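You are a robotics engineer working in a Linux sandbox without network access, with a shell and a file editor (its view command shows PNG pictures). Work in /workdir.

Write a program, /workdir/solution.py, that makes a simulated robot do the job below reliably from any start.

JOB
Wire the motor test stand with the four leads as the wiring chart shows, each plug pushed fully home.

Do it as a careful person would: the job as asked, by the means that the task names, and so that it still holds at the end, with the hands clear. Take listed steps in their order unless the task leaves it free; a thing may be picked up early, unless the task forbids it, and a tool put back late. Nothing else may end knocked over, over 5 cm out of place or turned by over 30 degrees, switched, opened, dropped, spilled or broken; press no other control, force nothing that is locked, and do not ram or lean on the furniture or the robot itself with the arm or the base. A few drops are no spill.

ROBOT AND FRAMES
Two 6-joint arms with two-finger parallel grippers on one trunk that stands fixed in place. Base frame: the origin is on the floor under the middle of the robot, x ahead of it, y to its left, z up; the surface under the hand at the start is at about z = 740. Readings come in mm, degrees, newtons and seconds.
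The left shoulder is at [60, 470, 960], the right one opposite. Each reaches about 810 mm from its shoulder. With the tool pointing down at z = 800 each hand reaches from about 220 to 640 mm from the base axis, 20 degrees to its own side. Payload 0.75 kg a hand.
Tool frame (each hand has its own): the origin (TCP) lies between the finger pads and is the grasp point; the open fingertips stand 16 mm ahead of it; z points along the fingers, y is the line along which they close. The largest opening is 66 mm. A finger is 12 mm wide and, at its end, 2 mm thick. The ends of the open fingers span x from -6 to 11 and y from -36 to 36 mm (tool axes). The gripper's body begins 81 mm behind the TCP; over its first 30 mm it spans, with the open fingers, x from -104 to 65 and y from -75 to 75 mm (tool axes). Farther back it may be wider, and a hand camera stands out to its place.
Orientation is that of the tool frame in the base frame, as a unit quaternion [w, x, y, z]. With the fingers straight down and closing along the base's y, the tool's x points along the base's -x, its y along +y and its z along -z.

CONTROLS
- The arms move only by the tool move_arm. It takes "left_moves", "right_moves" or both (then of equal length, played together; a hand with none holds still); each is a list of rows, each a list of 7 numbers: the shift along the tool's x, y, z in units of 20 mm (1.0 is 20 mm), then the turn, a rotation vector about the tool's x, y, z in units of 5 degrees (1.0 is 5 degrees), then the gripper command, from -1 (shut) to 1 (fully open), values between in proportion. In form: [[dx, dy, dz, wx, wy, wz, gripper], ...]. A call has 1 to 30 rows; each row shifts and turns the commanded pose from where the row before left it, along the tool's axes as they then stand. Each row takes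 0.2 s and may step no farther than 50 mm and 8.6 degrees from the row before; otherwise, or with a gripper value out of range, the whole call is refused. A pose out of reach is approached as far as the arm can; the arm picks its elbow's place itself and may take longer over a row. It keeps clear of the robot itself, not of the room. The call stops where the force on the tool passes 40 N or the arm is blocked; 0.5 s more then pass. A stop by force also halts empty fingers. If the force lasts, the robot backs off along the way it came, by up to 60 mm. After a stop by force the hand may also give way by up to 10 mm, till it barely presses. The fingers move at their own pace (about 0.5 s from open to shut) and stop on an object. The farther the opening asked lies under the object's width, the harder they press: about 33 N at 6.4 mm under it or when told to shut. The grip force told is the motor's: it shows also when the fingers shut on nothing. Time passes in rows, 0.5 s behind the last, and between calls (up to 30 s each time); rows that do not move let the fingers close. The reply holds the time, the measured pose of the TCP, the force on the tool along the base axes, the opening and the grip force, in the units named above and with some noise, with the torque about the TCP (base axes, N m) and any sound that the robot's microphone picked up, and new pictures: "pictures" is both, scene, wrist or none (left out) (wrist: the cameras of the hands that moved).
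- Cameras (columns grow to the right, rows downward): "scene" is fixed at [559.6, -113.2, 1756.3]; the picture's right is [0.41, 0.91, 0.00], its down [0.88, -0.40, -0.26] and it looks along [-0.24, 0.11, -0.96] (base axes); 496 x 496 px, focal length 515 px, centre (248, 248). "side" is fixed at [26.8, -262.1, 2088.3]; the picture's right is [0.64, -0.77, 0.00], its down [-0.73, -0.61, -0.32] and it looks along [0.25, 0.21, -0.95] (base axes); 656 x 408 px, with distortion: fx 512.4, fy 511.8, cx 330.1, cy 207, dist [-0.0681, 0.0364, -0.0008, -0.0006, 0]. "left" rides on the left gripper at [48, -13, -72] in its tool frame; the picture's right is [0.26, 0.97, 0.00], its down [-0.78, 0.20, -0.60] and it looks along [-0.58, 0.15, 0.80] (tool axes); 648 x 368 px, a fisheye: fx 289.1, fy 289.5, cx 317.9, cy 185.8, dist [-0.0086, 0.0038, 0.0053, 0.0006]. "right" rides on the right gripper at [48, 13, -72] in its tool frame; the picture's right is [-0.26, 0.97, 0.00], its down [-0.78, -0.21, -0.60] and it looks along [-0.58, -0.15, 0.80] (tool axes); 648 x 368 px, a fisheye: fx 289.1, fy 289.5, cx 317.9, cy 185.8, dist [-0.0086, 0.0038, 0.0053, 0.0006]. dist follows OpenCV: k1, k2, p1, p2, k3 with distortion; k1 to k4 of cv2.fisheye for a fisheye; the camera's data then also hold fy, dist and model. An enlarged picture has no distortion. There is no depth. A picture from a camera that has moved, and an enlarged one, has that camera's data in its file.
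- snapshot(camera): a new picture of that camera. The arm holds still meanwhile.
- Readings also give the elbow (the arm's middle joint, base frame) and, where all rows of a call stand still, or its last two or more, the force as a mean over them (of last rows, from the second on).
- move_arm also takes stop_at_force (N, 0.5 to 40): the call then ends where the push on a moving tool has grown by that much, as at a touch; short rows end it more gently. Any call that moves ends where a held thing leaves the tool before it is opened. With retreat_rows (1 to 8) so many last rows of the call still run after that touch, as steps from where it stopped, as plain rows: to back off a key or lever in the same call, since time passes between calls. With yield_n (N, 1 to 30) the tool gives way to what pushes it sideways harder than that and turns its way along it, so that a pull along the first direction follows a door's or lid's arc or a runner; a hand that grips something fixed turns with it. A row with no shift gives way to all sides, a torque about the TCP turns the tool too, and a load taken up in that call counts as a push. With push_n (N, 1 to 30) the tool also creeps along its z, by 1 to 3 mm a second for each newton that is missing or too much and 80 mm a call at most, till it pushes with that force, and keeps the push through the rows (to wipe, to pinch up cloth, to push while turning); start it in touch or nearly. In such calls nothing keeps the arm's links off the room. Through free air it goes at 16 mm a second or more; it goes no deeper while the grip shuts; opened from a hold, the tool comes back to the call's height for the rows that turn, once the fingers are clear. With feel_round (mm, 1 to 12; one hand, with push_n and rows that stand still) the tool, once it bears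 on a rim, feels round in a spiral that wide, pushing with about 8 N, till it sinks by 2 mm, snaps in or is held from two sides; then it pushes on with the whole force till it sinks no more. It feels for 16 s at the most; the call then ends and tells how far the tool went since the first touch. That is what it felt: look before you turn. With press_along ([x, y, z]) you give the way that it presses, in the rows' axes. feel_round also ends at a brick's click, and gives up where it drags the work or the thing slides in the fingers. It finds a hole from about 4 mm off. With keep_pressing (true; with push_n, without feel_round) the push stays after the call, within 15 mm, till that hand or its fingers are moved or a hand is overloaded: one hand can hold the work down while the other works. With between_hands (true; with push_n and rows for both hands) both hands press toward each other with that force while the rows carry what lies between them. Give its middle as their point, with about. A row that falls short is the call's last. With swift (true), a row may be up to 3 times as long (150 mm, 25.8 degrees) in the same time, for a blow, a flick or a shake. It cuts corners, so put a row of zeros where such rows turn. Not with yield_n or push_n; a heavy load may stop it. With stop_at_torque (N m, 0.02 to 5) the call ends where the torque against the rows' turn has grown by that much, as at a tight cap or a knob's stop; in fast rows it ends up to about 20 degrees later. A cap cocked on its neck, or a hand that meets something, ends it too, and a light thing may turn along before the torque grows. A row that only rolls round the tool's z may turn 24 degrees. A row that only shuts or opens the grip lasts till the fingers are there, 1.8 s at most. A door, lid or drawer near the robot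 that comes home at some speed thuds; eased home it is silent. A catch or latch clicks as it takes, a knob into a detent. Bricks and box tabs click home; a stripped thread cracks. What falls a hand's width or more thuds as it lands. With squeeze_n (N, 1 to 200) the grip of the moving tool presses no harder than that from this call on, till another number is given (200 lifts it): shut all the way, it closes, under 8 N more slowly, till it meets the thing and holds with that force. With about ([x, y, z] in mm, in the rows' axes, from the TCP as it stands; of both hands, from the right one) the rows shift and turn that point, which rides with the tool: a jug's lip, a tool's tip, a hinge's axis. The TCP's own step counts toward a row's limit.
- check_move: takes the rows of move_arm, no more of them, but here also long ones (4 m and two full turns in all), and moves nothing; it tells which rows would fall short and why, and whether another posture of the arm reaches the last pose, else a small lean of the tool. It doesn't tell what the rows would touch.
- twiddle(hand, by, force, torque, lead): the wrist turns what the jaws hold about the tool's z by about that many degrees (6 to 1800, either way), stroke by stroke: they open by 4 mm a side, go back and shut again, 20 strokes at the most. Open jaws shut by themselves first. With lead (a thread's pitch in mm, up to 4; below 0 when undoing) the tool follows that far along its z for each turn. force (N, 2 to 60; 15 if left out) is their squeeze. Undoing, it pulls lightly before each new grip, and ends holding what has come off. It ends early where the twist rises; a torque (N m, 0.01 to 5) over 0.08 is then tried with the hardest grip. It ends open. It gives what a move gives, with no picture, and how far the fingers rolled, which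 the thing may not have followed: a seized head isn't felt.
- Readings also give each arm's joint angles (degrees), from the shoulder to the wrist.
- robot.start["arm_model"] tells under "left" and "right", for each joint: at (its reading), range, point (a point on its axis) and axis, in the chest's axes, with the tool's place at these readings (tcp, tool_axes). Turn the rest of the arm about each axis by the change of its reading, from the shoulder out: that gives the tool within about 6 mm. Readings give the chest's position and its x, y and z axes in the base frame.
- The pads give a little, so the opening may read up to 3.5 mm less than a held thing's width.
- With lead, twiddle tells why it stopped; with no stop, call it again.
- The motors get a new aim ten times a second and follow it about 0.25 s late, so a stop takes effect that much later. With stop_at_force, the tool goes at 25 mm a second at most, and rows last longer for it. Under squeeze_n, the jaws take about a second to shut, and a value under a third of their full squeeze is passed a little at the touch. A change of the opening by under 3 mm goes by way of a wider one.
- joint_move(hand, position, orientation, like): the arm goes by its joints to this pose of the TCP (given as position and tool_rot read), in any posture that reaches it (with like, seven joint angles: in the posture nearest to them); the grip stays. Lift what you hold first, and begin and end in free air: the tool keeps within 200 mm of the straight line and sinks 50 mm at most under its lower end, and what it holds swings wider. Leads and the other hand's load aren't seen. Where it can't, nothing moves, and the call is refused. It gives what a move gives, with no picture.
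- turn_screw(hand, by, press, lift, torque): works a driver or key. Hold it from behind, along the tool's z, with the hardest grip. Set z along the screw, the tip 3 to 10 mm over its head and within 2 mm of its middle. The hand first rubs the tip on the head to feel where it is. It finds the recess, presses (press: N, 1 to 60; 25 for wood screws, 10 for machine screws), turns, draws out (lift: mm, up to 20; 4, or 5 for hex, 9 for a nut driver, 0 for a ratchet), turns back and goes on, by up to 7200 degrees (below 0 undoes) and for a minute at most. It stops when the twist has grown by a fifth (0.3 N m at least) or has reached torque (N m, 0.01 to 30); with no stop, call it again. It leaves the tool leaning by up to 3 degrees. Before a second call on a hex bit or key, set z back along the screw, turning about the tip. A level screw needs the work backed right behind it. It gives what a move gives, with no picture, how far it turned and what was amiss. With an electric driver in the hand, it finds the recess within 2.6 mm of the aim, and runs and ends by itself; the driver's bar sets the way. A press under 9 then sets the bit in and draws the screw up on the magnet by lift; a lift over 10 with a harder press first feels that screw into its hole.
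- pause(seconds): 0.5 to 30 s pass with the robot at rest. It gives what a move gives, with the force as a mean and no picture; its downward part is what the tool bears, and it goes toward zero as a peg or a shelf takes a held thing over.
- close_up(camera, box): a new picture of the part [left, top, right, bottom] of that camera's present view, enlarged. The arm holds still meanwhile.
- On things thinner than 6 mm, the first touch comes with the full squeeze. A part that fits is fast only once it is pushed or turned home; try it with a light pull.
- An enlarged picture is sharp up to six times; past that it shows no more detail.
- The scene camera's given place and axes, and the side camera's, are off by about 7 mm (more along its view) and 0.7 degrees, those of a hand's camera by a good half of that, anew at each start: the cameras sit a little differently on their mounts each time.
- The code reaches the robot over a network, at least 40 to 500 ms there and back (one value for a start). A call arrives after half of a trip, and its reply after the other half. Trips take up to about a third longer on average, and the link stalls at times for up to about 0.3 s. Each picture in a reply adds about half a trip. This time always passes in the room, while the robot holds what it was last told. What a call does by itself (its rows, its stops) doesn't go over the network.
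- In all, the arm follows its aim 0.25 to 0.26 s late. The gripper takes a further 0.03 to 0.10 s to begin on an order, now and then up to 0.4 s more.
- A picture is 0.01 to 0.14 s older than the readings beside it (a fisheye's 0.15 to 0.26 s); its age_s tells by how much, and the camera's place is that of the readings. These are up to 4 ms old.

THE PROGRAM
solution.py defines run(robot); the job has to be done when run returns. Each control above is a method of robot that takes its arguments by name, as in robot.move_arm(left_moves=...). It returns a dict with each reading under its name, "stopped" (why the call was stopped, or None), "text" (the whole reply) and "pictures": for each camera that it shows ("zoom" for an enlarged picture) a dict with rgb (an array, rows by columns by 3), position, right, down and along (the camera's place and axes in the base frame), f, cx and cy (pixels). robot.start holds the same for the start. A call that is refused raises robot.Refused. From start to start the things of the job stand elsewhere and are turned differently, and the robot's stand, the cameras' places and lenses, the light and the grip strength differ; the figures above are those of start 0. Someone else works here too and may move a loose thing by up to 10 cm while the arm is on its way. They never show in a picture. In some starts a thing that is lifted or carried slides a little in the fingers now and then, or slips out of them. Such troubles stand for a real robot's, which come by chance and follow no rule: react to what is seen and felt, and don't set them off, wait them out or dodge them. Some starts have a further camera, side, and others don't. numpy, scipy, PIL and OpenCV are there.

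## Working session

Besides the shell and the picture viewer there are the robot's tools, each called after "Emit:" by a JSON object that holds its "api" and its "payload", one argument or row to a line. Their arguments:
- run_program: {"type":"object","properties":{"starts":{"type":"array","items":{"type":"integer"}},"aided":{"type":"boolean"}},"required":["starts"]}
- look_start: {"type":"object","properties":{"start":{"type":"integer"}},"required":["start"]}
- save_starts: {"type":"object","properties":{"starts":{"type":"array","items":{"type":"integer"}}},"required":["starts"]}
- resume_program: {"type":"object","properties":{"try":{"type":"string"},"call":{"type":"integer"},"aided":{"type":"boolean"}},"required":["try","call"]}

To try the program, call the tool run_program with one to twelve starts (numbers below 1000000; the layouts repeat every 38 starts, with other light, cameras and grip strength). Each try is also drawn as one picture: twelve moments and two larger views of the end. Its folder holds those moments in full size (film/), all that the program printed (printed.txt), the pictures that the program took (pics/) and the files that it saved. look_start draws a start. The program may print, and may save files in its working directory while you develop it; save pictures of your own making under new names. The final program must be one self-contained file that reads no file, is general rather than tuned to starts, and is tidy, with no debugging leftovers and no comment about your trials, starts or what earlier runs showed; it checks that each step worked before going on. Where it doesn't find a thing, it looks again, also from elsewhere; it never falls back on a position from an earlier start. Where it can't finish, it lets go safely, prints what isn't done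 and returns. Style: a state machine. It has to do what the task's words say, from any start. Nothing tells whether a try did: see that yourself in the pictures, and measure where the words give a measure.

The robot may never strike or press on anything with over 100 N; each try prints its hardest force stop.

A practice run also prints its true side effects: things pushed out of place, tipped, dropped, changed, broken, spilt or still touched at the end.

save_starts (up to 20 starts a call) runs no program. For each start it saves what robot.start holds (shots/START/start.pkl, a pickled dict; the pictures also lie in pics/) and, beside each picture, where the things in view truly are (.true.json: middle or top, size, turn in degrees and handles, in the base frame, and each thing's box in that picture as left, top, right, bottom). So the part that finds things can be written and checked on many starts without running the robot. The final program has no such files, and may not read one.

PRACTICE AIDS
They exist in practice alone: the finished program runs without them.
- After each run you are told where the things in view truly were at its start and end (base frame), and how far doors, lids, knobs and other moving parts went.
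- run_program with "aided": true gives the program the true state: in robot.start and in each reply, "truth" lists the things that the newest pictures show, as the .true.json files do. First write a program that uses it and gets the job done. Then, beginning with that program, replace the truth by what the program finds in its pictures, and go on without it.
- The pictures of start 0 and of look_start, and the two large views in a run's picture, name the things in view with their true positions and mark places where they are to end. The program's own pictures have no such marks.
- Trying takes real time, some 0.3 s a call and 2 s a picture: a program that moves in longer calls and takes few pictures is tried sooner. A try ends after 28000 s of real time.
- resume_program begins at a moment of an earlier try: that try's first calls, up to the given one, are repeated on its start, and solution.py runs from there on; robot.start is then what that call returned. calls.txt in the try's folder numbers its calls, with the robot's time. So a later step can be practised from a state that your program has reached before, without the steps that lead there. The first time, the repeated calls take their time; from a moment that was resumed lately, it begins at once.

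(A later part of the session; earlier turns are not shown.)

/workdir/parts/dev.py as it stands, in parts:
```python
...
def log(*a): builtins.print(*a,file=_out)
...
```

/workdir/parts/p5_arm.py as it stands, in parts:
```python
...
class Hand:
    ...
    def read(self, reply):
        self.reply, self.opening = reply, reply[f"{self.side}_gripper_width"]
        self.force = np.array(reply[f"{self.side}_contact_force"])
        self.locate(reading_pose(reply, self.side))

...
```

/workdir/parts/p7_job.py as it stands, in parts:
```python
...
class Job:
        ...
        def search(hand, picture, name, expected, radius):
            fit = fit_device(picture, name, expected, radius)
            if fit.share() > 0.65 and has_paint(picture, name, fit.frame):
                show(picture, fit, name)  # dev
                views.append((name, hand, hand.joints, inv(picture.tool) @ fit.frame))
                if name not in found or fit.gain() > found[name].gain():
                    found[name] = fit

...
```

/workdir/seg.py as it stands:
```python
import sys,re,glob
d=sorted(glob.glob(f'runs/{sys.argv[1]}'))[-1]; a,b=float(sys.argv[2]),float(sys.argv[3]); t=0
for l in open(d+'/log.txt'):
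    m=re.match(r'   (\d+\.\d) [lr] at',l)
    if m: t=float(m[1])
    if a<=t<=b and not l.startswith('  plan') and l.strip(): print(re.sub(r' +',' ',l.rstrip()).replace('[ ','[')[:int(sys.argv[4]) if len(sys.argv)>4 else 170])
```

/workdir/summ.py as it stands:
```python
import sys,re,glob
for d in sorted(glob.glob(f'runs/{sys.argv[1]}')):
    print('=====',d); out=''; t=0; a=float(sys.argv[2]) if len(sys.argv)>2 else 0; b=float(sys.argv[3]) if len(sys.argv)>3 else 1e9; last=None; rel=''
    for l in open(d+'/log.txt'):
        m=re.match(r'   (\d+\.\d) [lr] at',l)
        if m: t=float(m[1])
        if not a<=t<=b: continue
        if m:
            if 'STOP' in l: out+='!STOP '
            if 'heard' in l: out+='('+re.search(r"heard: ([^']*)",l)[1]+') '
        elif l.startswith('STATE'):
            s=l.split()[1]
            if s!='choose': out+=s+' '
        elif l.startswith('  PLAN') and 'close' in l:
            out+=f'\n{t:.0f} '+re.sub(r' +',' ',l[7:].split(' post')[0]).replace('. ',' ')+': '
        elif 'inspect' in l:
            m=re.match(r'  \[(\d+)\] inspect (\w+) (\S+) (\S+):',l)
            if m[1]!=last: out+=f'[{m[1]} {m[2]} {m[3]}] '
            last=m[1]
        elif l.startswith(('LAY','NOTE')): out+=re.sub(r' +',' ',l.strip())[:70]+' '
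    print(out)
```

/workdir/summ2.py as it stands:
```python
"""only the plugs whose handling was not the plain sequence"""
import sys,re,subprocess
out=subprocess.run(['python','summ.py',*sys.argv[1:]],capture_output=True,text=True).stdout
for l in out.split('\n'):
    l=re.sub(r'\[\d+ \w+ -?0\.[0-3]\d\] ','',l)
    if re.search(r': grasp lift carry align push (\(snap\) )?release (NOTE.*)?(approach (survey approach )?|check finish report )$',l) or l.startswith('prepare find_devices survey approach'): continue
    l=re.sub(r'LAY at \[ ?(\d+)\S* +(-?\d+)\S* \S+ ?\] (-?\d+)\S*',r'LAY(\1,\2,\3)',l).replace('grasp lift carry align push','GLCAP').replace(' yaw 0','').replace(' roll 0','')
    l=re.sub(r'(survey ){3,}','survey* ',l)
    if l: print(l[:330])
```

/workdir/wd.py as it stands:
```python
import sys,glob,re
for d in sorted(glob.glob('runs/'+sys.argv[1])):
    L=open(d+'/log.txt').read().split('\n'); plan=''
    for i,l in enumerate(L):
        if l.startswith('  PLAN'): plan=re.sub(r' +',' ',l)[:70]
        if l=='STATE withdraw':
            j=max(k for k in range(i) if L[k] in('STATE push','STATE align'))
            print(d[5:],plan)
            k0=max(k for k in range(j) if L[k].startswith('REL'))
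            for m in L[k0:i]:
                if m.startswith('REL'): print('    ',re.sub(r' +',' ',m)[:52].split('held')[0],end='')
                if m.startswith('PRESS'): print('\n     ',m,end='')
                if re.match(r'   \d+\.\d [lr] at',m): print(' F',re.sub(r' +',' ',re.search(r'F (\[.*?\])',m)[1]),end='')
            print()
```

```bash
cd /workdir && cat parts/p3_fit.py
```

```text
# ---------------------------------------------------------------------------- pictures

MAP_BORDER = 160


class Picture:
    """An enlarged picture from a hand camera, with the pose of the tool that took it."""

    def __init__(self, data, tool, mount, opening, white):
        self.rgb = data["rgb"]
        self.f, self.centre = data["f"], np.array([data["cx"], data["cy"]]) - 0.5
        self.tool, self.camera, self.opening, self.white = tool, tool @ mount, opening, white
        self.eye = self.camera[:3, 3]
        self.noise = max(0.15, 1.5 * float(np.median(np.abs(self.slopes()[0].mean(axis=2)))))

    def smoothed(self, sigma):
        return cv2.GaussianBlur(self.rgb.astype(np.float32), (0, 0), sigma)

    @lru_cache(maxsize=1)
    def slopes(self):
        smooth = self.smoothed(1.0)
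        return [cv2.Sobel(smooth, cv2.CV_32F, *axis) / 8 for axis in ((1, 0), (0, 1))]

    def project(self, points):
        local = (points - self.eye) @ self.camera[:3, :3]
        return self.f * local[..., :2] / np.maximum(local[..., 2:], 1.0) + self.centre

    def shows(self, points, border=3):
        pixels = self.project(points)
        ahead = (points - self.eye) @ self.camera[:3, 2] > 5
        return ahead & (pixels >= border).all(axis=-1) & (pixels < len(self.rgb) - border).all(axis=-1)

    def at_height(self, pixels, height):
        """The points at this height that these pixels show."""
        rays = np.c_[(pixels - self.centre) / self.f, np.ones(len(pixels))] @ self.camera[:3, :3].T
        return self.eye + rays * (height - self.eye[2]) / np.minimum(rays[:, 2:], -0.1)

    def scale_at(self, point):
        """Pixels to a millimetre at this point."""
        return self.f / max((point - self.eye) @ self.camera[:3, 2], 1.0)

    def fingers(self, margin):
        """The hand's own fingers, as things that hide others."""
        return [(FINGERS[side], self.tool @ pose(side * Y * self.opening / 2), margin) for side in (-1, 1)]

    def values(self, image, points):
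        """What this image, of the picture's size, holds where these points show."""
        return sample(image, self.project(points)[None])[0]

    def hidden(self, points, screens):
        """Which points lie behind any of the screens: (solid, its pose, margin)."""
        result = np.zeros(len(points), bool)
        for solid, frame, margin in screens:
            back = inv(frame)
            result |= solid.hides(place(back, self.eye), place(back, points), margin)
        return result

    @cached_property
    def masks(self):
        """How well each pixel has each lead's colour, or is black (0 to 1), judged against the table."""
        relative = (self.smoothed(1.3) + 4) / (self.white + 4).astype(np.float32)
        red, blue = np.log(relative[..., 0] / relative[..., 1]), np.log(relative[..., 2] / relative[..., 1])
        level = relative.max(axis=-1)
        table = (np.hypot(red, blue) < 0.06) & (level > 0.5)
        if table.mean() > 0.15:
            red, blue = red - np.median(red[table]), blue - np.median(blue[table])
        tests = {
            "orange": [(red - 0.24) / 0.08, (red + 0.25 * blue) / 0.08, (level - 0.26) / 0.06],
            "yellow": [(-blue - 0.3) / 0.1, (0.04 - 0.25 * blue - red) / 0.08, (red + 0.18) / 0.08, (level - 0.26) / 0.06],
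            "green": [(-red - 0.27) / 0.1, (0.02 - blue) / 0.06, (level - 0.17) / 0.05],
            "grey": [(blue - red - 0.07) / 0.05, (blue - 0.03) / 0.04, (red + 0.28) / 0.08, (level - 0.35) / 0.08],
            "black": [(0.42 - level) / 0.1],
        }
        return {name: np.clip(0.5 + 0.5 * np.min(each, axis=0), 0, 1).astype(np.float32) for name, each in tests.items()}

    @cached_property
    def thick_masks(self):
        """For each lead, where its colour lies as thick as a plug's body."""
        scale = self.scale_at(self.at_height(np.full((1, 2), len(self.rgb) / 2), TABLE)[0])
        disc = cv2.getStructuringElement(cv2.MORPH_ELLIPSE, (2 * int(4.8 * scale) + 1,) * 2)
        return {colour: cv2.morphologyEx((self.masks[colour] > 0.5).astype(np.uint8), cv2.MORPH_OPEN, disc) for colour in PLUGS}

    @lru_cache(maxsize=1)
    def edge_maps(self):
        """At half size: how well an edge lies near each pixel, for 16 directions and 8 unsigned ones."""
        dx, dy = (slope.mean(axis=2) for slope in self.slopes())
        strength = np.maximum(np.hypot(dx, dy) - 2 * self.noise, 0)
        strength, direction = strength / (strength + 4 * self.noise), np.arctan2(dy, dx)
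        maps = [strength * np.clip(6 * np.cos(direction - k * np.pi / 8) - 4.8, 0, 1).astype(np.float32) for k in range(16)]
        maps = [cv2.dilate(each, np.ones((3, 3)))[::2, ::2] for each in maps]
        maps += [np.maximum(maps[k], maps[k + 8]) for k in range(8)]
        maps = [cv2.GaussianBlur(each, (0, 0), 0.8) - cv2.blur(each, (21, 21)) for each in maps]
        return np.pad(np.array(maps), ((0, 0), (MAP_BORDER,) * 2, (MAP_BORDER,) * 2))


def sample(image, pixels):
    pixels = pixels.astype(np.float32)
    return cv2.remap(image, pixels[..., 0], pixels[..., 1], cv2.INTER_LINEAR, borderMode=cv2.BORDER_REPLICATE)


@dataclass
class Marks:
    """Points along a model's visible edges, with each edge's inward direction in the picture."""
    points: np.ndarray
    pixels: np.ndarray
    inward: np.ndarray
    kinds: np.ndarray


def marks_of(picture, frame, groups, spacing):
    """Spreads marks over groups of edges: (edges in the model's axes, kind, screens)."""
    found = []
    for edges, kind, screens in groups:
        ends = place(frame, edges)
        span = np.diff(picture.project(ends), axis=1)[:, 0]
        counts = np.clip(np.round(norm(span, axis=1) / spacing), 0, 60).astype(int)
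        counts[norm(span, axis=1) > spacing / 4] = np.maximum(counts, 1)[norm(span, axis=1) > spacing / 4]
        which = np.repeat(np.arange(len(ends)), counts)
        share = (np.arange(len(which)) - np.repeat(np.cumsum(counts) - counts, counts) + 0.5) / counts[which]
        points = ends[which, 0] + share[:, None] * (ends[which, 1] - ends[which, 0])
        along = unit(picture.project(points + 0.1 * unit(ends[which, 1] - ends[which, 0])) - picture.project(points))
        keep = picture.shows(points) & ~picture.hidden(points, screens)
        found.append((points[keep], (along[:, ::-1] * (1, -1))[keep], np.full(keep.sum(), kind)))
    points, inward, kinds = (np.concatenate(part) for part in zip(*found))
    return Marks(points, picture.project(points), inward, kinds)


def edge_strength(picture, marks, pixels):
    """How strongly the picture shows each mark's kind of edge at these pixels (marks x places x 2)."""
    dx, dy = (sample(slope, pixels) for slope in picture.slopes())
    nx, ny = marks.inward[:, 0, None, None], marks.inward[:, 1, None, None]
    across, along = dx * nx + dy * ny, dx * ny - dy * nx
    sign = np.select([marks.kinds == BRIGHT, marks.kinds == DARK], [1, -1], 0)[:, None]
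    strength = np.where(sign != 0, sign * across.mean(axis=2), np.sqrt((across ** 2).mean(axis=2)))
    return strength, np.sqrt((along ** 2).mean(axis=2))


def edges_near(picture, marks, reach, mask):
    """The edges that each mark could belong to: their offsets along its inward direction, and weights."""
    steps = np.arange(-reach - 1, reach + 2.0)
    line = marks.pixels[:, None] + steps[None, :, None] * marks.inward[:, None]
    tangent = marks.inward[:, None, ::-1] * (1, -1)
    strength, skew = np.mean([edge_strength(picture, marks, line + k * tangent) for k in (-2.5, 0, 2.5)], axis=0)
    before, middle, after = strength[:, :-2], strength[:, 1:-1], strength[:, 2:]
    peak = (middle > before) & (middle >= after)
    offsets = steps[1:-1] + np.where(peak, 0.5 * (after - before) / np.maximum(2 * middle - before - after, 1e-6), 0)
    clear = np.maximum(middle - skew[:, 1:-1] - picture.noise, 0)
    weights = peak * clear / (clear + 4 * picture.noise)
    if mask is not None:
        inner, outer = (sample(mask, line[:, 1:-1] + k * marks.inward[:, None]) for k in (3, -3))
        weights *= np.where((marks.kinds == RIM)[:, None], np.clip(1.5 * (inner - outer) + 0.05 * inner, 0, 1), 1)
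        weights *= np.where((marks.kinds == CREASE)[:, None], np.maximum(inner, outer), 1)
    return offsets, weights


@dataclass
class Fit:
    """A fitted pose, with the marks used and how far each was confirmed by an edge (0 to 1)."""
    frame: np.ndarray
    marks: Marks
    confirmed: np.ndarray
    cost: float = 0.0

    def share(self, *kinds):
        chosen = np.isin(self.marks.kinds, kinds) if kinds else np.ones(len(self.confirmed), bool)
        return float(self.confirmed[chosen].mean()) if chosen.sum() >= 6 else 0.0

    def gain(self):
        return float((self.confirmed - 0.35).sum())


def fit_edges(picture, model, start, expected, pivot, spread, reaches, mask=None):
    """Fits a model's pose to a picture's edges, beginning at the pose start.

    model(picture, frame, reach) gives the groups of edges. The pose is held near the expected one:
    spread says how far it may be shifted along, and turned about, the axes of the pose pivot.
    """
    frame, back, stiffness = start, inv(pivot), 1 / np.array(spread, float) ** 2
    for reach in reaches:
        marks = marks_of(picture, frame, model(picture, frame, reach), 7)
        if len(marks.points) < 12:
            return Fit(frame, marks, np.zeros(len(marks.points)))
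        offsets, weights = edges_near(picture, marks, reach, mask)
        nudges = [pivot @ pose(row[:3], row[3:]) @ back for row in 0.01 * np.eye(6)]
        rates = np.stack([((picture.project(place(nudge, marks.points)) - marks.pixels) * marks.inward).sum(axis=1)
                          for nudge in nudges], axis=1) / 0.01
        change = back @ frame @ inv(expected) @ pivot
        so_far, step = np.r_[change[:3, 3], turn_of(change)], np.zeros(6)
        for width in np.geomspace(reach / 2, max(reach / 6, 0.7), 8):
            pull = weights * np.exp(-0.5 * ((offsets - (rates @ step)[:, None]) / width) ** 2)
            total = pull.sum(axis=1)
            goal, trust = (pull * offsets).sum(axis=1) / (total + 1e-9), total / (total + 0.15)
            weighted = rates.T * trust / (1 + 0.2 * width ** 2)
            step = np.linalg.solve(weighted @ rates + np.diag(stiffness), weighted @ goal - stiffness * so_far)
        frame = pivot @ pose(step[:3], step[3:]) @ back @ frame
    near = np.abs(offsets - (rates @ step)[:, None]) < 1.3
    return Fit(frame, marks, np.clip(3 * (weights * near).max(axis=1), 0, 1), float((so_far + step) ** 2 @ stiffness))


def match_outline(picture, model, frame, radius, count=3):
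    """Slides, turns and scales a model's outline over a picture: the poses that match best."""
    marks = marks_of(picture, frame, model(picture, frame, 20), 12)
    if len(marks.points) < 12:
        return []
    middle, reach = marks.points.mean(axis=0), int(min(radius / 2, MAP_BORDER - 50))
    sight, maps, found = unit(middle - picture.eye), picture.edge_maps(), []
    angles = np.arctan2(marks.inward[:, 1], marks.inward[:, 0]) + np.pi * (marks.kinds == DARK)
    for twist, further in itertools.product(np.arange(-7.5, 8, 2.5), (-0.1, -0.05, 0, 0.05, 0.1)):
        change = pose(middle + further * (middle - picture.eye), twist * sight) @ pose(-middle)
        pixels = np.round(picture.project(place(change, marks.points)) / 2).astype(int) + MAP_BORDER - reach
        pixels = np.clip(pixels, 0, maps.shape[1] - 2 * reach - 1)
        layers = np.round((angles + np.radians(twist)) * 8 / np.pi).astype(int)
        layers = np.where(marks.kinds <= DARK, layers % 16, 16 + layers % 8)
        score = sum(maps[k, v:v + 2 * reach + 1, u:u + 2 * reach + 1] for k, (u, v) in zip(layers, pixels))
        peaks = np.argwhere(score >= cv2.dilate(score, np.ones((9, 9))))
        for v, u in peaks[np.argsort(-score[tuple(peaks.T)])[:count]]:
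            slide = 2 * np.array([u - reach, v - reach]) / picture.scale_at(place(change, middle))
            found.append((float(score[v, u]), moved(change @ frame, picture.camera[:3, :2] @ slide)))
    best = []
    for _, candidate in sorted(found, key=lambda each: -each[0]):
        if all(norm(picture.project(candidate[:3, 3]) - picture.project(other[:3, 3])) > 10 for other in best):
            best.append(candidate)
    return best[:count]
```

```bash
cd /workdir && ls runs | tail -12 && python summ2.py '030*49*'; python wd.py '030*' | head -120
```

```text
029_start23
029_start26
029_start4
029_start5
030_start14
030_start16
030_start18
030_start19
030_start20
030_start21
030_start43
030_start49
===== runs/030_start49
153 grey [338 266 748.] -> jog b t0f0 left SHIFT st -17 op 31 dep 8.0 tilt 0 hind 0.0 cost 7.0: grasp let_go approach 
165 grey [337 266 748.] -> jog b t1f1 left SHIFT st -17 op 31 dep 8.0 tilt 0 hind 0.0 cost 7.4: grasp lift lay_down LAY(365,181,37) approach 
203 grey [299 189 752.] -> jog b t2f0 left SHIFT st -17 op 31 dep 2.2 roll 26 tilt 0 hind 0.0 cost 8.4: grasp lift lay_down LAY(340,177,2) approach 
235 grey [316 190 749.] -> jog b t3f0 left SHIFT st -17 op 31 dep 8.0 tilt 0 hind 0.0 cost 7.0: grasp lift lay_down LAY(340,147,-6) approach 
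266 grey [299 178 752.] -> jog b t4f0 left SHIFT st -17 op 31 dep 8.0 tilt 0 hind 0.0 cost 7.0: grasp lift lay_down LAY(365,241,17) approach 
299 grey [338 230 754.] -> jog b t5f0 left direct st -17 op 35 dep 4.8 tilt 20 hind 0.0 cost 0.0: grasp lift lay_down LAY(365,153,-18) approach 
334 grey [345 177 746.] -> jog b t6f1 left direct st -17 op 35 dep 4.8 tilt 20 hind 0.0 cost 0.4: grasp lift lay_down LAY(340,111,-47) approach 
362 grey [263 136 751.] -> jog b t7f2 left SHIFT st -17 op 31 dep 4.4 roll 18 tilt 0 hind 0.0 cost 7.9: grasp lift lay_down LAY(290,255,47) approach 
393 grey [272 240 749.] -> jog b t8f0 left SHIFT st -17 op 31 dep 8.0 tilt 0 hind 0.0 cost 7.0: grasp lift lay_down LAY(315,325,29) approach 
420 grey [292 318 749.] -> jog b t9f0 left SHIFT st -17 op 31 dep 8.0 tilt 0 hind 0.0 cost 7.0: grasp lift lay_down LAY(365,328,26) approach approach 
662 yellow [361 205 747.] -> servo t0f0 left direct st -17 op 30 dep 4.3 tilt 20 hind 0.0 cost 0.0: GLCAP (snap) release survey approach 
744 green [ 197 -270 744.] -> motor t0f0 right RAKE-13 st -48 op 8 dep -1.0.0 tilt -36 yaw 91.42847147970365 hind 0.0 cost 8.6: rake approach 
769 green [ 275 -262 744.] -> motor t1f0 right direct st -17 op 37 dep 3.3 tilt 20 hind 0.0 cost 0.0: GLCAP (snap) release survey approach 
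854 green [208 230 745.] -> servo t0f0 left RAKE17 st -48 op 8 dep -1.0.0 tilt -28 yaw -96.72896955874532 hind 0.0 cost 5.8: rake approach 
879 green [274 227 744.] -> servo t1f0 left direct st -26 op 31 dep 3.3 tilt 20 hind 2.4 cost 3.8: GLCAP (snap) release [195 green 0.78] [196 green 0.76] [197 green 0.89] approach 
944 green [462 124 771.] -> servo t2f0 left direct st -17.0 op 37 dep 4.0.0 tilt 34.0 hind 0.0 cost 1.4: grasp push release check finish report 
030_start14  PLAN orange [423. 36. 758.] -> servo t1f0 left direct st -22 op 35 de
     REL [-11.33 -1.05 -1.45] [-0.31 -0.16 -0.15]  F [-9.7 14.5 3.7]     REL [-2.14 -0.06 -0.01] [ 0.04 -0.11 0.86] 
      PRESS 0 F [ 3.1 -7.3 -0.6]     REL [-0.41 -2.6 -1.8 ] [-0.41 -0.08 0.57] 
      PRESS 0 F [-1. -2.2 0.7]     REL [-0.81 -2.08 -2.62] [-0. 0.3 -0.96] 
      PRESS 3 F [-12.7 14.4 1.8]     REL [-0.22 -2.04 -2.17] [0.34 0.31 0.1 ] 
      PRESS 6 F [ -0.7 -11.2 0.2]     REL [-1.29 -2.71 -3.66] [ 0.45 0.23 -1.19] 
      PRESS 0 F [-4.5 7.3 0.9]
030_start16  PLAN grey [449. 49. 745.] -> servo t0f0 left direct st -26 op 29 dep 
     REL [-14.21 2.2 -1.1 ] [0.54 0.33 0.55]  F [-3.1 3.7 4. ]     REL [ 0.79 -1.65 0.54] [-0.57 -3.28 -0.08] 
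      PRESS 0 F [-4.8 4.2 -0.4]     REL [-0.52 1.63 -3.4 ] [-0.03 0.63 0.49] 
      PRESS 0 F [-4.7 3.4 0.1]     REL [ 0.12 3.19 -2.9 ] [0.42 0.47 0.25] 
      PRESS 3 F [-7.1 0.9 4.8]     REL [ 0.33 2.99 -2.72] [0.09 0.33 0.6 ] 
      PRESS 6 F [-14.2 6.4 2.7]     REL [ 0.24 2.66 -2.79] [0.52 0.32 0.11] 
      PRESS 0 F [-1.8 0.4 0.6]
030_start16  PLAN grey [449. 49. 745.] -> servo t0f0 left direct st -26 op 29 dep 
     REL [-17.81 -2.99 3.18] [ 0.13 0.21 -0.35]  F [-5.8 4.1 4.6]     REL [-1.27 0.48 -1.28] [-0.45 0.24 -0.64] 
      PRESS 0 F [-5.2 5.9 2. ]     REL [ 1.5 1.34 -1.26] [ 0.25 -0.32 1.1 ] 
      PRESS 0 F [-6.2 1.2 3.4]     REL [ 0.22 0.75 -1.87] [ 0.05 0.01 -0.34] 
      PRESS 3 F [-8.4 3.9 4. ]     REL [ 0.25 -0.3 -2.07] [ 0.17 0.19 -0.19] 
      PRESS 6 F [-12.3 4. 4.4]     REL [ 0.24 -0.26 -2.04] [ 0.34 0.2 -0.48] 
      PRESS 0 F [-4.6 2.1 0.3]
030_start16  PLAN orange [ 430. -235. 745.] -> motor t0f0 right direct st -17 op 3
     REL [-13.02 2.59 -0.38] [-0.48 0.37 -0.41]  F [-8.2 -5.7 3.1]     REL [-2.17 2.12 0.59] [ 0.05 0.4 -0.56] 
      PRESS 0 F [-4.8 -3.8 3.3]     REL [-0.61 2.91 1. ] [ 0.02 0. -0.25] 
      PRESS 0 F [-3.1 0.2 5.1]     REL [-0.69 3.08 0.78] [ 0.02 -0.06 -0. ] 
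      PRESS 3 F [-8.9 -2.8 5.1]     REL [-0.58 3.34 0.43] [-0.15 -0.17 0.22] 
      PRESS 6 F [-10.9 0.3 5.2]     REL [-0.64 3.7 0.15] [-0.11 -0.15 0.45] 
      PRESS 0 F [-1.6 1.2 2.4]
030_start18  PLAN grey [268. 231. 743.] -> jog b t0f0 left direct st -17 op 35 dep
     REL [-10.83 0.22 -0.78] [-0.36 0.18 0.87]  F [-9.9 1.3 1.2]     REL [-0.83 0.81 -0.48] [0.04 0.2 0.5 ] 
      PRESS 0 F [-6.4 1. 2.5]     REL [ 0.7 0.33 -0.47] [ 0.11 0.05 -0.05] 
      PRESS 0 F [-11. 1.8 3.4]     REL [ 0.7 0.43 -0.86] [0.12 0.16 0.1 ] 
      PRESS 3 F [-8.1 -0.2 4.1]     REL [ 0.74 0.21 -1. ] [ 0.18 0.32 -0.05] 
      PRESS 6 F [-11.2 0.3 5.9]     REL [ 0.75 0.38 -1.07] [0.23 0.3 0.3 ] 
      PRESS 0 F [-6.8 0.1 2.3]
030_start18  PLAN grey [507. 133. 748.] -> servo t0f0 left direct st -26 op 29 dep
     REL [-14.04 0.32 -2.97] [-0.54 -0.56 0.69]  F [-8.8 5.2 2.5]     REL [ 0.22 3.96 -1.17] [-0.12 -0.02 0.75] 
      PRESS 0 F [-12.6 6.7 3.3]     REL [ 0.31 3.82 -1.71] [0.28 0.21 0.54] 
      PRESS 0 F [-11.4 6.3 4. ]     REL [ 0.33 3.73 -1.76] [0.27 0.22 0.58] 
      PRESS 3 F [-15.7 6.4 6.6]     REL [ 0.34 3.56 -1.79] [0.54 0.43 0.57] 
      PRESS 6 F [-19.2 5.8 5. ]     REL [ 0.44 3.47 -1.76] [1.16 0.39 1.03] 
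      PRESS 0 F [-4. -0.2 4.5]
030_start18  PLAN orange [ 425. -230. 745.] -> motor t0f0 right direct st -17 op 3
     REL [-13.88 -0.61 -0.34] [-0.31 0.16 0.14]  F [-10.9 -9.5 3.9]     REL [-0.85 5.75 -0.81] [-0.06 0.09 0.36] 
      PRESS 0 F [ 3.8 5.3 -0.3]     REL [-1.02 5.74 -2.43] [ 0.14 -0.08 0.54] 
      PRESS 0 F [2.8 4.8 0.3]     REL [-1.04 5.68 -2.55] [ 0.11 -0.11 0.53] 
      PRESS 3 F [-1.2 5. -0.3]     REL [-1.08 5.45 -3.05] [ 0.17 -0.02 0.66] 
      PRESS 6 F [-0.2 8.1 -0.2]     REL [-1.02 5.35 -3.43] [ 0.2 -0.18 0.61] 
      PRESS 0 F [ 5. 5.5 -2.5]
030_start18  PLAN yellow [388. 260. 743.] -> servo t0f0 left direct st -26 op 24 d
     REL [-13.56 2.72 -0.02] [-0.2 -0. -1.19]  F [-13. 9.7 4.2]     REL [-0.86 -6.92 -1.42] [-0.05 0.67 0.36] 
      PRESS 0 F [ 7.9 -9. -4.7]     REL [-1.08 -3.54 -8.07] [ 0.05 0.15 -0.54] 
      PRESS 0 F [ 8.7 -9.4 -3. ]     REL [-1.03 -3.39 -8.04] [ 0.01 0.13 -0.5 ] 
      PRESS 3 F [-0.6 -3.7 -3. ]     REL [-1.02 -2.45 -7.96] [ 0.19 0.23 -0.39] 
      PRESS 6 F [-2. -6.6 -2.3]     REL [-0.96 -1.99 -7.86] [ 0.21 0.36 -0.72] 
      PRESS 0 F [-0.5 -0.2 -3.3]
030_start18  PLAN green [385. 471. 744.] -> servo t0f0 left direct st -17 op 37 de
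     REL [-13.27 -1.17 -0.96] [-0.32 0.19 -1. ]  F [-10.6 7.2 3.5]     REL [-0.46 -3.9 -0.69] [0.04 0.08 0.01] 
      PRESS 0 F [-3.5 0.7 1.2]     REL [-0.45 -3.93 -0.79] [0.04 0.11 0.01] 
      PRESS 0 F [-2.9 0.7 1.8]     REL [-0.48 -3.94 -0.86] [-0.01 0.14 -0.01] 
      PRESS 3 F [-3.8 -2.8 1.8]     REL [-0.48 -4.26 -1.29] [-0.12 0.07 -0.38] 
      PRESS 6 F [-12.5 3. 2.1]     REL [-0.57 -4.3 -1.36] [-0.09 0.1 -0.52] 
      PRESS 0 F [ 1.7 -3.7 1. ]
030_start19  PLAN orange [ 376. -294. 749.] -> motor t0f0 right direct st -17 op 3
     REL [-11.52 0.57 -1.4 ] [ 0.02 0.28 -0.24]  F [-5.2 -6.6 2.6]     REL [-1.52 0.62 1.36] [-0.39 -0.14 -0.1 ] 
      PRESS 0 F [-2.6 -0.9 0.7]     REL [-0.69 2.88 0.91] [ 0.39 -0.03 -0.15] 
      PRESS 0 F [-8. -6.4 2.2]     REL [-0.66 2.37 -0.11] [ 0.37 0.12 -0.14] 
      PRESS 3 F [-6.8 -3.7 3.9]     REL [-0.6 2.47 -0.18] [0.43 0.05 0.27] 
      PRESS 6 F [-15.7 -9.3 2.8]     REL [-0.52 2.46 -0.17] [0.38 0.08 0.47] 
      PRESS 0 F [-5.9 -6. 2.6]
```

```bash
cd /workdir && python - <<'P'
import re
L=open('runs/030_start18/log.txt').read().split('\n')
for i,l in enumerate(L):
    if l=='STATE align':
        for m in L[i:i+16]:
            if m.startswith('  [') : continue
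            print(re.sub(r' +',' ',m)[:130].split('held')[0].split(' w ')[0])
            if m.startswith('PRESS'): break
P
```

```text
STATE align
REL [-44.03 -3.48 31.63] [-0.57 -0.03 -1.74] 
 94.8 l at [475.7 384. 789.4] 2 err [-1.6 -1. 0.2] F [-8.3 2.2 2.6]
 95.6 l at [491.8 386.4 788.1] 1 err [ 0.5 0.9 -0.9] F [-9.3 1.1 2.3]
REL [-10.83 0.22 -0.78] [-0.36 0.18 0.87] 
 97.2 l at [499.3 387.2 788.5] 4 err [-0.8 0.7 -0. ] F [-9.9 1.3 1.2]
STATE push
REL [-0.83 0.81 -0.48] [0.04 0.2 0.5 ] 
PRESS 0
STATE align
REL [-23.87 4.49 1.28] [-0.37 -0.06 0. ] 
 107.3 l at [472.1 382.8 788.6] 1 err [-1.3 0.4 0.6] F [-8.2 3.7 2.9]
 108.1 l at [486.8 381.3 787.5] 1 err [-0.6 -1.4 -0.3] F [-8.9 1.9 3.3]
REL [-16.62 -2.13 -1.3 ] [ 0.19 0.03 -0.21] 
 110.1 l at [500.2 384.3 788.7] 5 err [-0.8 0.3 0.5] F [-9.3 0.8 1.3]
STATE push
REL [-0.27 1.95 -0.39] [ 0.31 -0.06 0.67] 
PRESS 0
STATE align
REL [-44.11 -8.26 36.43] [-0.41 -0.24 -1.66] 
 146.8 l at [462.9 252. 789. ] 2 err [-1.7 1. 1. ] F [-6.9 4.7 3.8]
 147.5 l at [478.6 251.7 786.6] 1 err [ 0.1 0. -1.4] F [-7.6 4.5 2.3]
REL [-14.04 0.32 -2.97] [-0.54 -0.56 0.69] 
 149.4 l at [488.8 251.2 789.1] 5 err [-1.4 -1.3 -0.4] F [-8.8 5.2 2.5]
STATE push
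REL [ 0.22 3.96 -1.17] [-0.12 -0.02 0.75] 
PRESS 0
STATE align
REL [-23.65 0.15 2.4 ] [ 0.82 -0.8 1.77] 
 159.8 l at [462.3 247.7 790.8] 1 err [ 0.3 -0.5 0.2] F [ 7.2 -5.9 -5.7]
 160.6 l at [473.8 249.7 789. ] 1 err [-2.2 1.3 -1.5] F [-7. 4.1 3.1]
REL [-18.14 -0.13 -0.26] [ 0.43 0.57 -1.08] 
 162.7 l at [488.2 249.1 788. ] 6 err [-0.8 -0.5 -0.2] F [-8.6 4.5 2.2]
STATE push
REL [-1.01 1.04 -2.52] [-0.38 0.05 0.27] 
PRESS 0
STATE align
REL [-42.74 -3.62 36.33] [ 0.41 -1.18 1.84] 
 203.7 l at [480.1 72.1 784.2] 2 err [-0.5 2.9 0.6] F [-11.6 11.3 1.5]
 204.5 l at [493.9 68.1 782.3] 1 err [-0.7 -1. -1.1] F [-12.2 11.8 1.9]
REL [-16.24 -2.71 -1. ] [-0.48 0.36 -0.79] 
 206.3 l at [507. 69.3 782.6] 5 err [-0.4 -1.3 -0.3] F [-13.9 13.7 2.9]
STATE push
REL [ 0.17 0.09 -1.03] [-0.2 0.39 -0.49] 
PRESS 0
STATE align
REL [-44.86 -5.6 34.66] [-0.55 -0.2 -1.53] 
 266.0 r at [477.1 -99. 781.9] 2 err [-0.5 0.7 -0.3] F [-9.6 -8.2 2.7]
 266.8 r at [492.3 -98.8 782. ] 1 err [ 0.7 0.5 -0.2] F [-9.3 -8.5 2.6]
REL [-13.88 -0.61 -0.34] [-0.31 0.16 0.14] 
 268.6 r at [502. -97.6 781.6] 5 err [-0.8 0.4 -0.5] F [-10.9 -9.5 3.9]
STATE push
REL [-0.85 5.75 -0.81] [-0.06 0.09 0.36] 
PRESS 0
STATE align
REL [-25.99 0.19 0.68] [ 0.16 -0.13 0.32] 
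 278.7 r at [ 475.2 -103.7 782.6] 1 err [ 0.2 -0.8 1.6] F [-8.5 -8.5 2.6]
 279.6 r at [ 489.1 -103.2 780.4] 1 err [ 0.1 -0.4 -0.5] F [-10.4 -8.4 3. ]
REL [-14.04 -0.19 -1.63] [-0.11 -0.33 0.08] 
 281.4 r at [ 499.9 -101.7 781.8] 5 err [-0.2 0.9 -0.5] F [-10.9 -8.7 2.6]
STATE push
REL [-3. 1.12 -0.44] [-0.25 -0. -0.23] 
PRESS 0
STATE align
REL [-45.75 0.12 34.79] [-0.07 0.31 -0.67] 
 320.5 r at [ 479.5 -163. 784.3] 2 err [ 0.1 -0.2 -0.6] F [-7.7 -6.4 2.9]
 321.3 r at [ 492.9 -162.9 785.2] 1 err [-0.5 -0.2 0.2] F [-9.1 -6.1 2.4]
REL [-12.57 1.05 0.18] [-0.12 -0.13 0.31] 
 322.9 r at [ 502.3 -163.5 784.2] 4 err [-0.2 0.2 -1. ] F [-8.9 -6.8 2.4]
STATE push
REL [-1.73 -0.59 -0.89] [-0.08 -0.17 0.23] 
PRESS 0
STATE align
REL [-46.51 1.69 32.79] [ 0.59 -0.65 1.54] 
 366.7 l at [471.4 128.2 790.5] 2 err [ 0.1 1.1 -0.5] F [-8.5 7.9 3. ]
 367.5 l at [485.9 127. 791.4] 1 err [ 0.6 -0.2 0.7] F [-9.1 9. 1.3]
REL [-13.56 2.72 -0.02] [-0.2 -0. -1.19] 
 369.4 l at [495.2 122.2 789.7] 5 err [-1.8 -1.5 -1.3] F [-13. 9.7 4.2]
STATE push
REL [-0.86 -6.92 -1.42] [-0.05 0.67 0.36] 
PRESS 0
STATE align
REL [-24.57 -2.14 1.87] [-0.12 -0.64 -0.15] 
 379.7 l at [469.2 130.6 790.9] 1 err [1.1 2.3 0.2] F [-7.7 8.3 1.8]
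 380.5 l at [480.9 129.1 789.9] 1 err [-1.1 0.5 -0.6] F [-9.6 8.2 1.8]
REL [-17.26 -0.41 -0.99] [ 0.27 0.29 -0.52] 
 382.3 l at [495.6 129. 790.7] 5 err [-0.4 -0.3 0.3] F [-7.2 6.7 3. ]
STATE push
REL [-0.07 0.09 -0.66] [0.06 0.36 0.21] 
PRESS 0
STATE align
REL [-43.47 3.14 30.01] [-0.61 -0.63 0.68] 
 427.9 l at [474.5 185.3 787.3] 2 err [-0.4 -0.1 -0.1] F [-7.8 6.9 2.7]
 428.7 l at [489. 185.5 786.6] 1 err [ 0.1 -0. -0.6] F [-9.3 6. 2.2]
REL [-13.27 -1.17 -0.96] [-0.32 0.19 -1. ] 
 430.5 l at [498.6 185.5 786.9] 5 err [-1.5 -0.7 -0.1] F [-10.6 7.2 3.5]
STATE push
REL [-0.46 -3.9 -0.69] [0.04 0.08 0.01] 
PRESS 0
STATE align
REL [-22.6 -0.33 2.11] [-0.17 -0.11 0.3 ] 
 440.7 l at [470.2 188.6 787.6] 1 err [0.2 0.7 1. ] F [ 2. -1.6 2.1]
 441.5 l at [482.7 188.6 785.3] 1 err [-1.3 0.4 -1.2] F [-8.2 7. 2.6]
REL [-20.16 -2.37 -1.92] [ 0.17 0.05 -0.68] 
 443.8 l at [499.1 190.4 787.2] 6 err [-1.1 -0.8 0.4] F [-8.8 5.4 4.6]
STATE push
REL [0.56 1.16 0.17] [-0.11 -0.75 0.05] 
PRESS 0
STATE align
REL [-43.9 0.49 35.83] [ 0.71 0.14 -0.76] 
 491.0 r at [ 481.9 -223.2 792.1] 2 err [-2.3 0.2 -0.7] F [-8.1 -4.4 3.6]
 491.8 r at [ 498.5 -224.4 792.8] 1 err [ 0.3 -1. -0. ] F [-9.1 -4.7 2. ]
REL [-13.24 0.5 -0.53] [ 0.02 -0.02 0.27] 
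 493.6 r at [ 509.1 -223.1 792.3] 5 err [ 0.1 1.7 -0.8] F [-10. -4.8 2.7]
STATE push
REL [ 0.03 0.29 -0.96] [-0.09 0.25 -0.13] 
PRESS 0
```

```bash
cd /workdir && cat > t14.py <<'P'
import re,glob,numpy as np
for d in sorted(glob.glob('runs/02[5-9]*')+glob.glob('runs/030*')):
    try: L=open(d+'/log.txt').read().split('\n')
    except: continue
    xs=[];lat=[];fin=[]
    for i,l in enumerate(L):
        if l=='STATE align':
            seq=[m for m in L[i:i+16] if m.startswith('REL') or re.match(r'   \d+\.\d [lr] at',m)]
            if len(seq)<6 or not (seq[3].startswith('REL') and seq[5].startswith('REL')): continue
            v=lambda s: np.array(re.search(r'\[(.*?)\]',s)[1].split(),float)
            t=lambda s: float(s.split()[0]); n=lambda s:int(re.search(r'\] (\d+) err',s)[1])
            xs.append(v(seq[3])); fin.append(v(seq[5])); lat.append(t(seq[2])-t(seq[1])-0.2*n(seq[2])-0.5)
    if xs: print(d,'lat %.2f'%np.mean(lat),'x10 %.1f'%np.mean(xs,0)[0],'xfin %.1f'%np.mean(fin,0)[0],'lat rms',np.sqrt(np.mean(np.square(fin),0))[1:].round(1),len(xs), sum(l=='STATE withdraw' for l in L))
P
python t14.py
```

```text
runs/030_start14 lat 0.18 x10 -10.5 xfin -2.2 lat rms [1.  0.6] 10 1
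runs/030_start16 lat 0.06 x10 -13.8 xfin -0.9 lat rms [1.2 1. ] 11 3
runs/030_start18 lat 0.10 x10 -14.9 xfin -0.6 lat rms [3.  1.1] 13 5
runs/030_start19 lat 0.31 x10 -10.1 xfin -3.2 lat rms [1.3 1. ] 9 1
runs/030_start20 lat 0.23 x10 -10.7 xfin -2.6 lat rms [1.1 0.6] 8 0
runs/030_start21 lat 0.21 x10 -10.3 xfin -2.6 lat rms [1.  0.7] 8 0
runs/030_start43 lat 0.20 x10 -10.0 xfin -2.7 lat rms [1.1 0.6] 8 0
runs/030_start49 lat 0.43 x10 -10.6 xfin -3.5 lat rms [1.  0.9] 7 0
```

```bash
cd /workdir && python seg.py '030_start49' 100 300 150 | grep -v '^ *[0-9.]* [lr] at' | grep -v PRESS | grep -v REL | head -70; ls runs/030_start49/o | sed -n 25,75p | tr '\n' ' '
```

```text
 [27] grey 0.81: share 0.72 n 313 cost 0.0 [425.1 -103.2 749.2] hd -86.1 [-0. -0.1]
GRASP error [-0.33 1.69 -0.02]
STATE lift
 [28] held: share 0.79 n 256 cost 0.2 [417.5 -94.3 811.1] hd -85.5 [6.2 -0.4]
HELD [-1.11 0.02 0.74] [0.23 0.47 0.72]
STATE carry
STATE align
 [29] both: share 0.74 n 209 cost 1.9 [423.2 184.8 812.3] hd -1.3 [-0. 0.]
 [29] both: share 0.99 n 81 cost 0.0 [477.2 96.6 776.2] hd -1.1 [-0.3 -0.1]
 [30] both: share 0.75 n 252 cost 0.0 [458.5 187.5 775.4] hd -1.2 [-0.4 -0.1]
 [30] both: share 0.97 n 154 cost 0.1 [478.8 96.7 776.1] hd -0.2 [0. -0.]
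STATE push
 [31] both: share 0.75 n 252 cost 0.0 [465.3 186.3 775.1] hd -0.3 [-0.1 -0.1]
 [31] both: share 0.97 n 146 cost 0.0 [478.5 96.7 776. ] hd -0.3 [0. 0.]
 [32] both: share 0.79 n 252 cost 0.0 [466.9 186.1 776.1] hd -0.3 [-0.1 -0.1]
 [32] both: share 0.96 n 132 cost 0.0 [477.6 96.4 776.5] hd -0.5 [-0. 0.2]
 [33] both: share 0.77 n 252 cost 0.0 [468.7 185.7 777.2] hd -0.5 [0. -0.3]
 [33] both: share 0.96 n 130 cost 0.0 [477.9 96.5 776.1] hd -0.4 [-0. 0.2]
 [34] both: share 0.76 n 254 cost 0.0 [470.1 187.1 776.3] hd -0.3 [0.4 1.7]
 [34] both: share 0.98 n 129 cost 0.0 [478.1 96.3 776.2] hd -0.3 [0. 0.2]
 [35] both: share 0.71 n 255 cost 0.0 [474.5 186.7 776.3] hd -0.5 [0.1 -0. ]
 [35] both: share 0.94 n 127 cost 0.0 [478.2 96.2 776.4] hd -0.4 [0. 0.3]
 [36] both: share 0.72 n 255 cost 0.0 [475.2 186.9 776.2] hd -0.9 [0.5 0.2]
 [36] both: share 0.95 n 128 cost 0.0 [478. 96.3 776.4] hd -0.3 [0. 0.3]
 [37] both: share 0.72 n 255 cost 0.0 [476.2 187. 776. ] hd -0.9 [0.5 0.2]
 [37] both: share 0.95 n 126 cost 0.0 [478.1 96.3 776.3] hd -0.4 [-0. 0.3]
 [38] both: share 0.73 n 254 cost 0.0 [478.9 187.1 776.2] hd -1.1 [0.6 0.3]
 [38] both: share 0.96 n 125 cost 0.0 [478.2 96.3 776.3] hd -0.3 [0. 0.3]
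 [39] both: share 0.75 n 254 cost 0.0 [480.2 186.9 776. ] hd -0.8 [0.4 0.2]
 [39] both: share 0.96 n 124 cost 0.0 [478.3 96.3 776.3] hd -0.4 [-0. 0.3]
 [40] both: share 0.75 n 254 cost 0.0 [480.4 186.9 776. ] hd -0.8 [0.4 0.2]
 [40] both: share 0.97 n 124 cost 0.0 [478.5 96.3 776.3] hd -0.4 [-0. 0.3]
STATE release
 [41] inspect grey 0.00 0.96: share 0.82 n 264 cost 7.0 [479.8 186.8 775.5] hd -0.3 [1.4 -0.1]
 [41] inspect grey 0.00 0.96: share 0.99 n 332 cost 0.0 [478.7 96.6 775.4] hd -0.3 [0.2 0.7]
STATE choose
 PLAN grey [347. 255. 736.] -> jog b t0f0 left direct st -17 op 35 dep 4.8 roll 0 tilt 20 yaw 0 hind 0.0 cost 0.0 post -1.8
STATE approach
 [42] grey 0.53 on side: share 0.74 n 165 cost 1.5 [339.7 248.8 748.7] hd -83.0 [91.4 -0.6]
STATE choose
 PLAN grey [338. 266. 748.] -> jog b t0f0 left SHIFT st -17 op 31 dep 8.0 roll 0 tilt 0 yaw 0 hind 0.0 cost 7.0 post -3.0 close
STATE grasp
 [43] grey 0.94 on side: share 0.65 n 267 cost 1.4 [333.1 280. 747.2] hd 96.9 [89.2 1.8]
STATE let_go
STATE approach
 [44] grey 0.79 on side: share 0.81 n 148 cost 0.5 [335.2 282.6 748.4] hd 97.0 [90. 0.1]
STATE choose
 PLAN grey [337. 266. 748.] -> jog b t1f1 left SHIFT st -17 op 31 dep 8.0 roll 0 tilt 0 yaw 0 hind 0.0 cost 7.4 post -2.2 close
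STATE grasp
 [45] grey 0.87 on side: share 0.78 n 300 cost 0.1 [331.5 287.3 749.2] hd 97.0 [90.4 0.5]
 [46] grey 0.90 on side: share 0.73 n 331 cost 0.0 [331.4 287.8 749.5] hd 97.0 [90.5 0.4]
GRASP error [0.43 0.2 0.06]
STATE lift
STATE lay_down
LAY at [365. 181.85 750.5 ] 37.393543122430756
STATE approach
 [47] grey 0.88 on side: share 0.91 n 203 cost 18.2 [298. 206.1 751.8] hd 92.4 [56.9 -0.5]
STATE choose
 PLAN grey [299. 189. 752.] -> jog b t2f0 left SHIFT st -17 op 31 dep 2.2 roll 26 tilt 0 yaw 0 hind 0.0 cost 8.4 post -3.0 close
STATE grasp
 [48] grey 0.96 on side: share 0.81 n 304 cost 0.1 [294.5 211.3 752.2] hd 92.4 [56.9 0.5]
 [49] grey 0.96 on side: share 0.83 n 348 cost 0.0 [294.4 211.6 752.4] hd 92.4 [56.9 0.4]
GRASP error [0.8 -0.24 -1.03]
STATE lift
STATE lay_down
LAY at [340. 177.82 750.5 ] 2.902866308445723
STATE approach
 [50] grey 0.89 on side: share 0.93 n 160 cost 1.9 [331.3 196.9 748.8] hd 23.3 [90.2 0.4]
STATE choose
 PLAN grey [316. 190. 749.] -> jog b t3f0 left SHIFT st -17 op 31 dep 8.0 roll 0 tilt 0 yaw 0 hind 0.0 cost 7.0 post -3.0 close
027_grey_0.81.jpg 028_held.jpg 029_both.jpg 030_both.jpg 031_both.jpg 032_both.jpg 033_both.jpg 034_both.jpg 035_both.jpg 036_both.jpg 037_both.jpg 038_both.jpg 039_both.jpg 040_both.jpg 041_inspect_grey_0.00_0.96.jpg 042_grey_0.53_on_side.jpg 043_grey_0.94_on_side.jpg 044_grey_0.79_on_side.jpg 045_grey_0.87_on_side.jpg 046_grey_0.90_on_side.jpg 047_grey_0.88_on_side.jpg 048_grey_0.96_on_side.jpg 049_grey_0.96_on_side.jpg 050_grey_0.89_on_side.jpg 051_grey_0.91_on_side.jpg 052_grey_0.88_on_side.jpg 053_grey_0.91_on_side.jpg 054_grey_0.73_on_side.jpg 055_grey_0.72_on_side.jpg 056_grey_0.91.jpg 057_grey_0.94_on_side.jpg 058_grey_0.88_on_side.jpg 059_held.jpg 060_grey_0.87.jpg 061_grey_0.86.jpg 062_grey_0.87_on_side.jpg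 063_held.jpg 064_grey_0.83_on_side.jpg 065_grey_0.86_on_side.jpg 066_grey_0.83_on_side.jpg 067_grey_0.89_on_side.jpg 068_grey_0.90_on_side.jpg 069_grey_0.86_on_side.jpg 070_grey_0.90_on_side.jpg 071_grey_0.87_on_side.jpg 072_grey_0.85_on_side.jpg 073_grey_0.85_on_side.jpg 074_orange_1.00.jpg 075_orange_0.99.jpg 076_orange_0.99.jpg 077_held.jpg 
```

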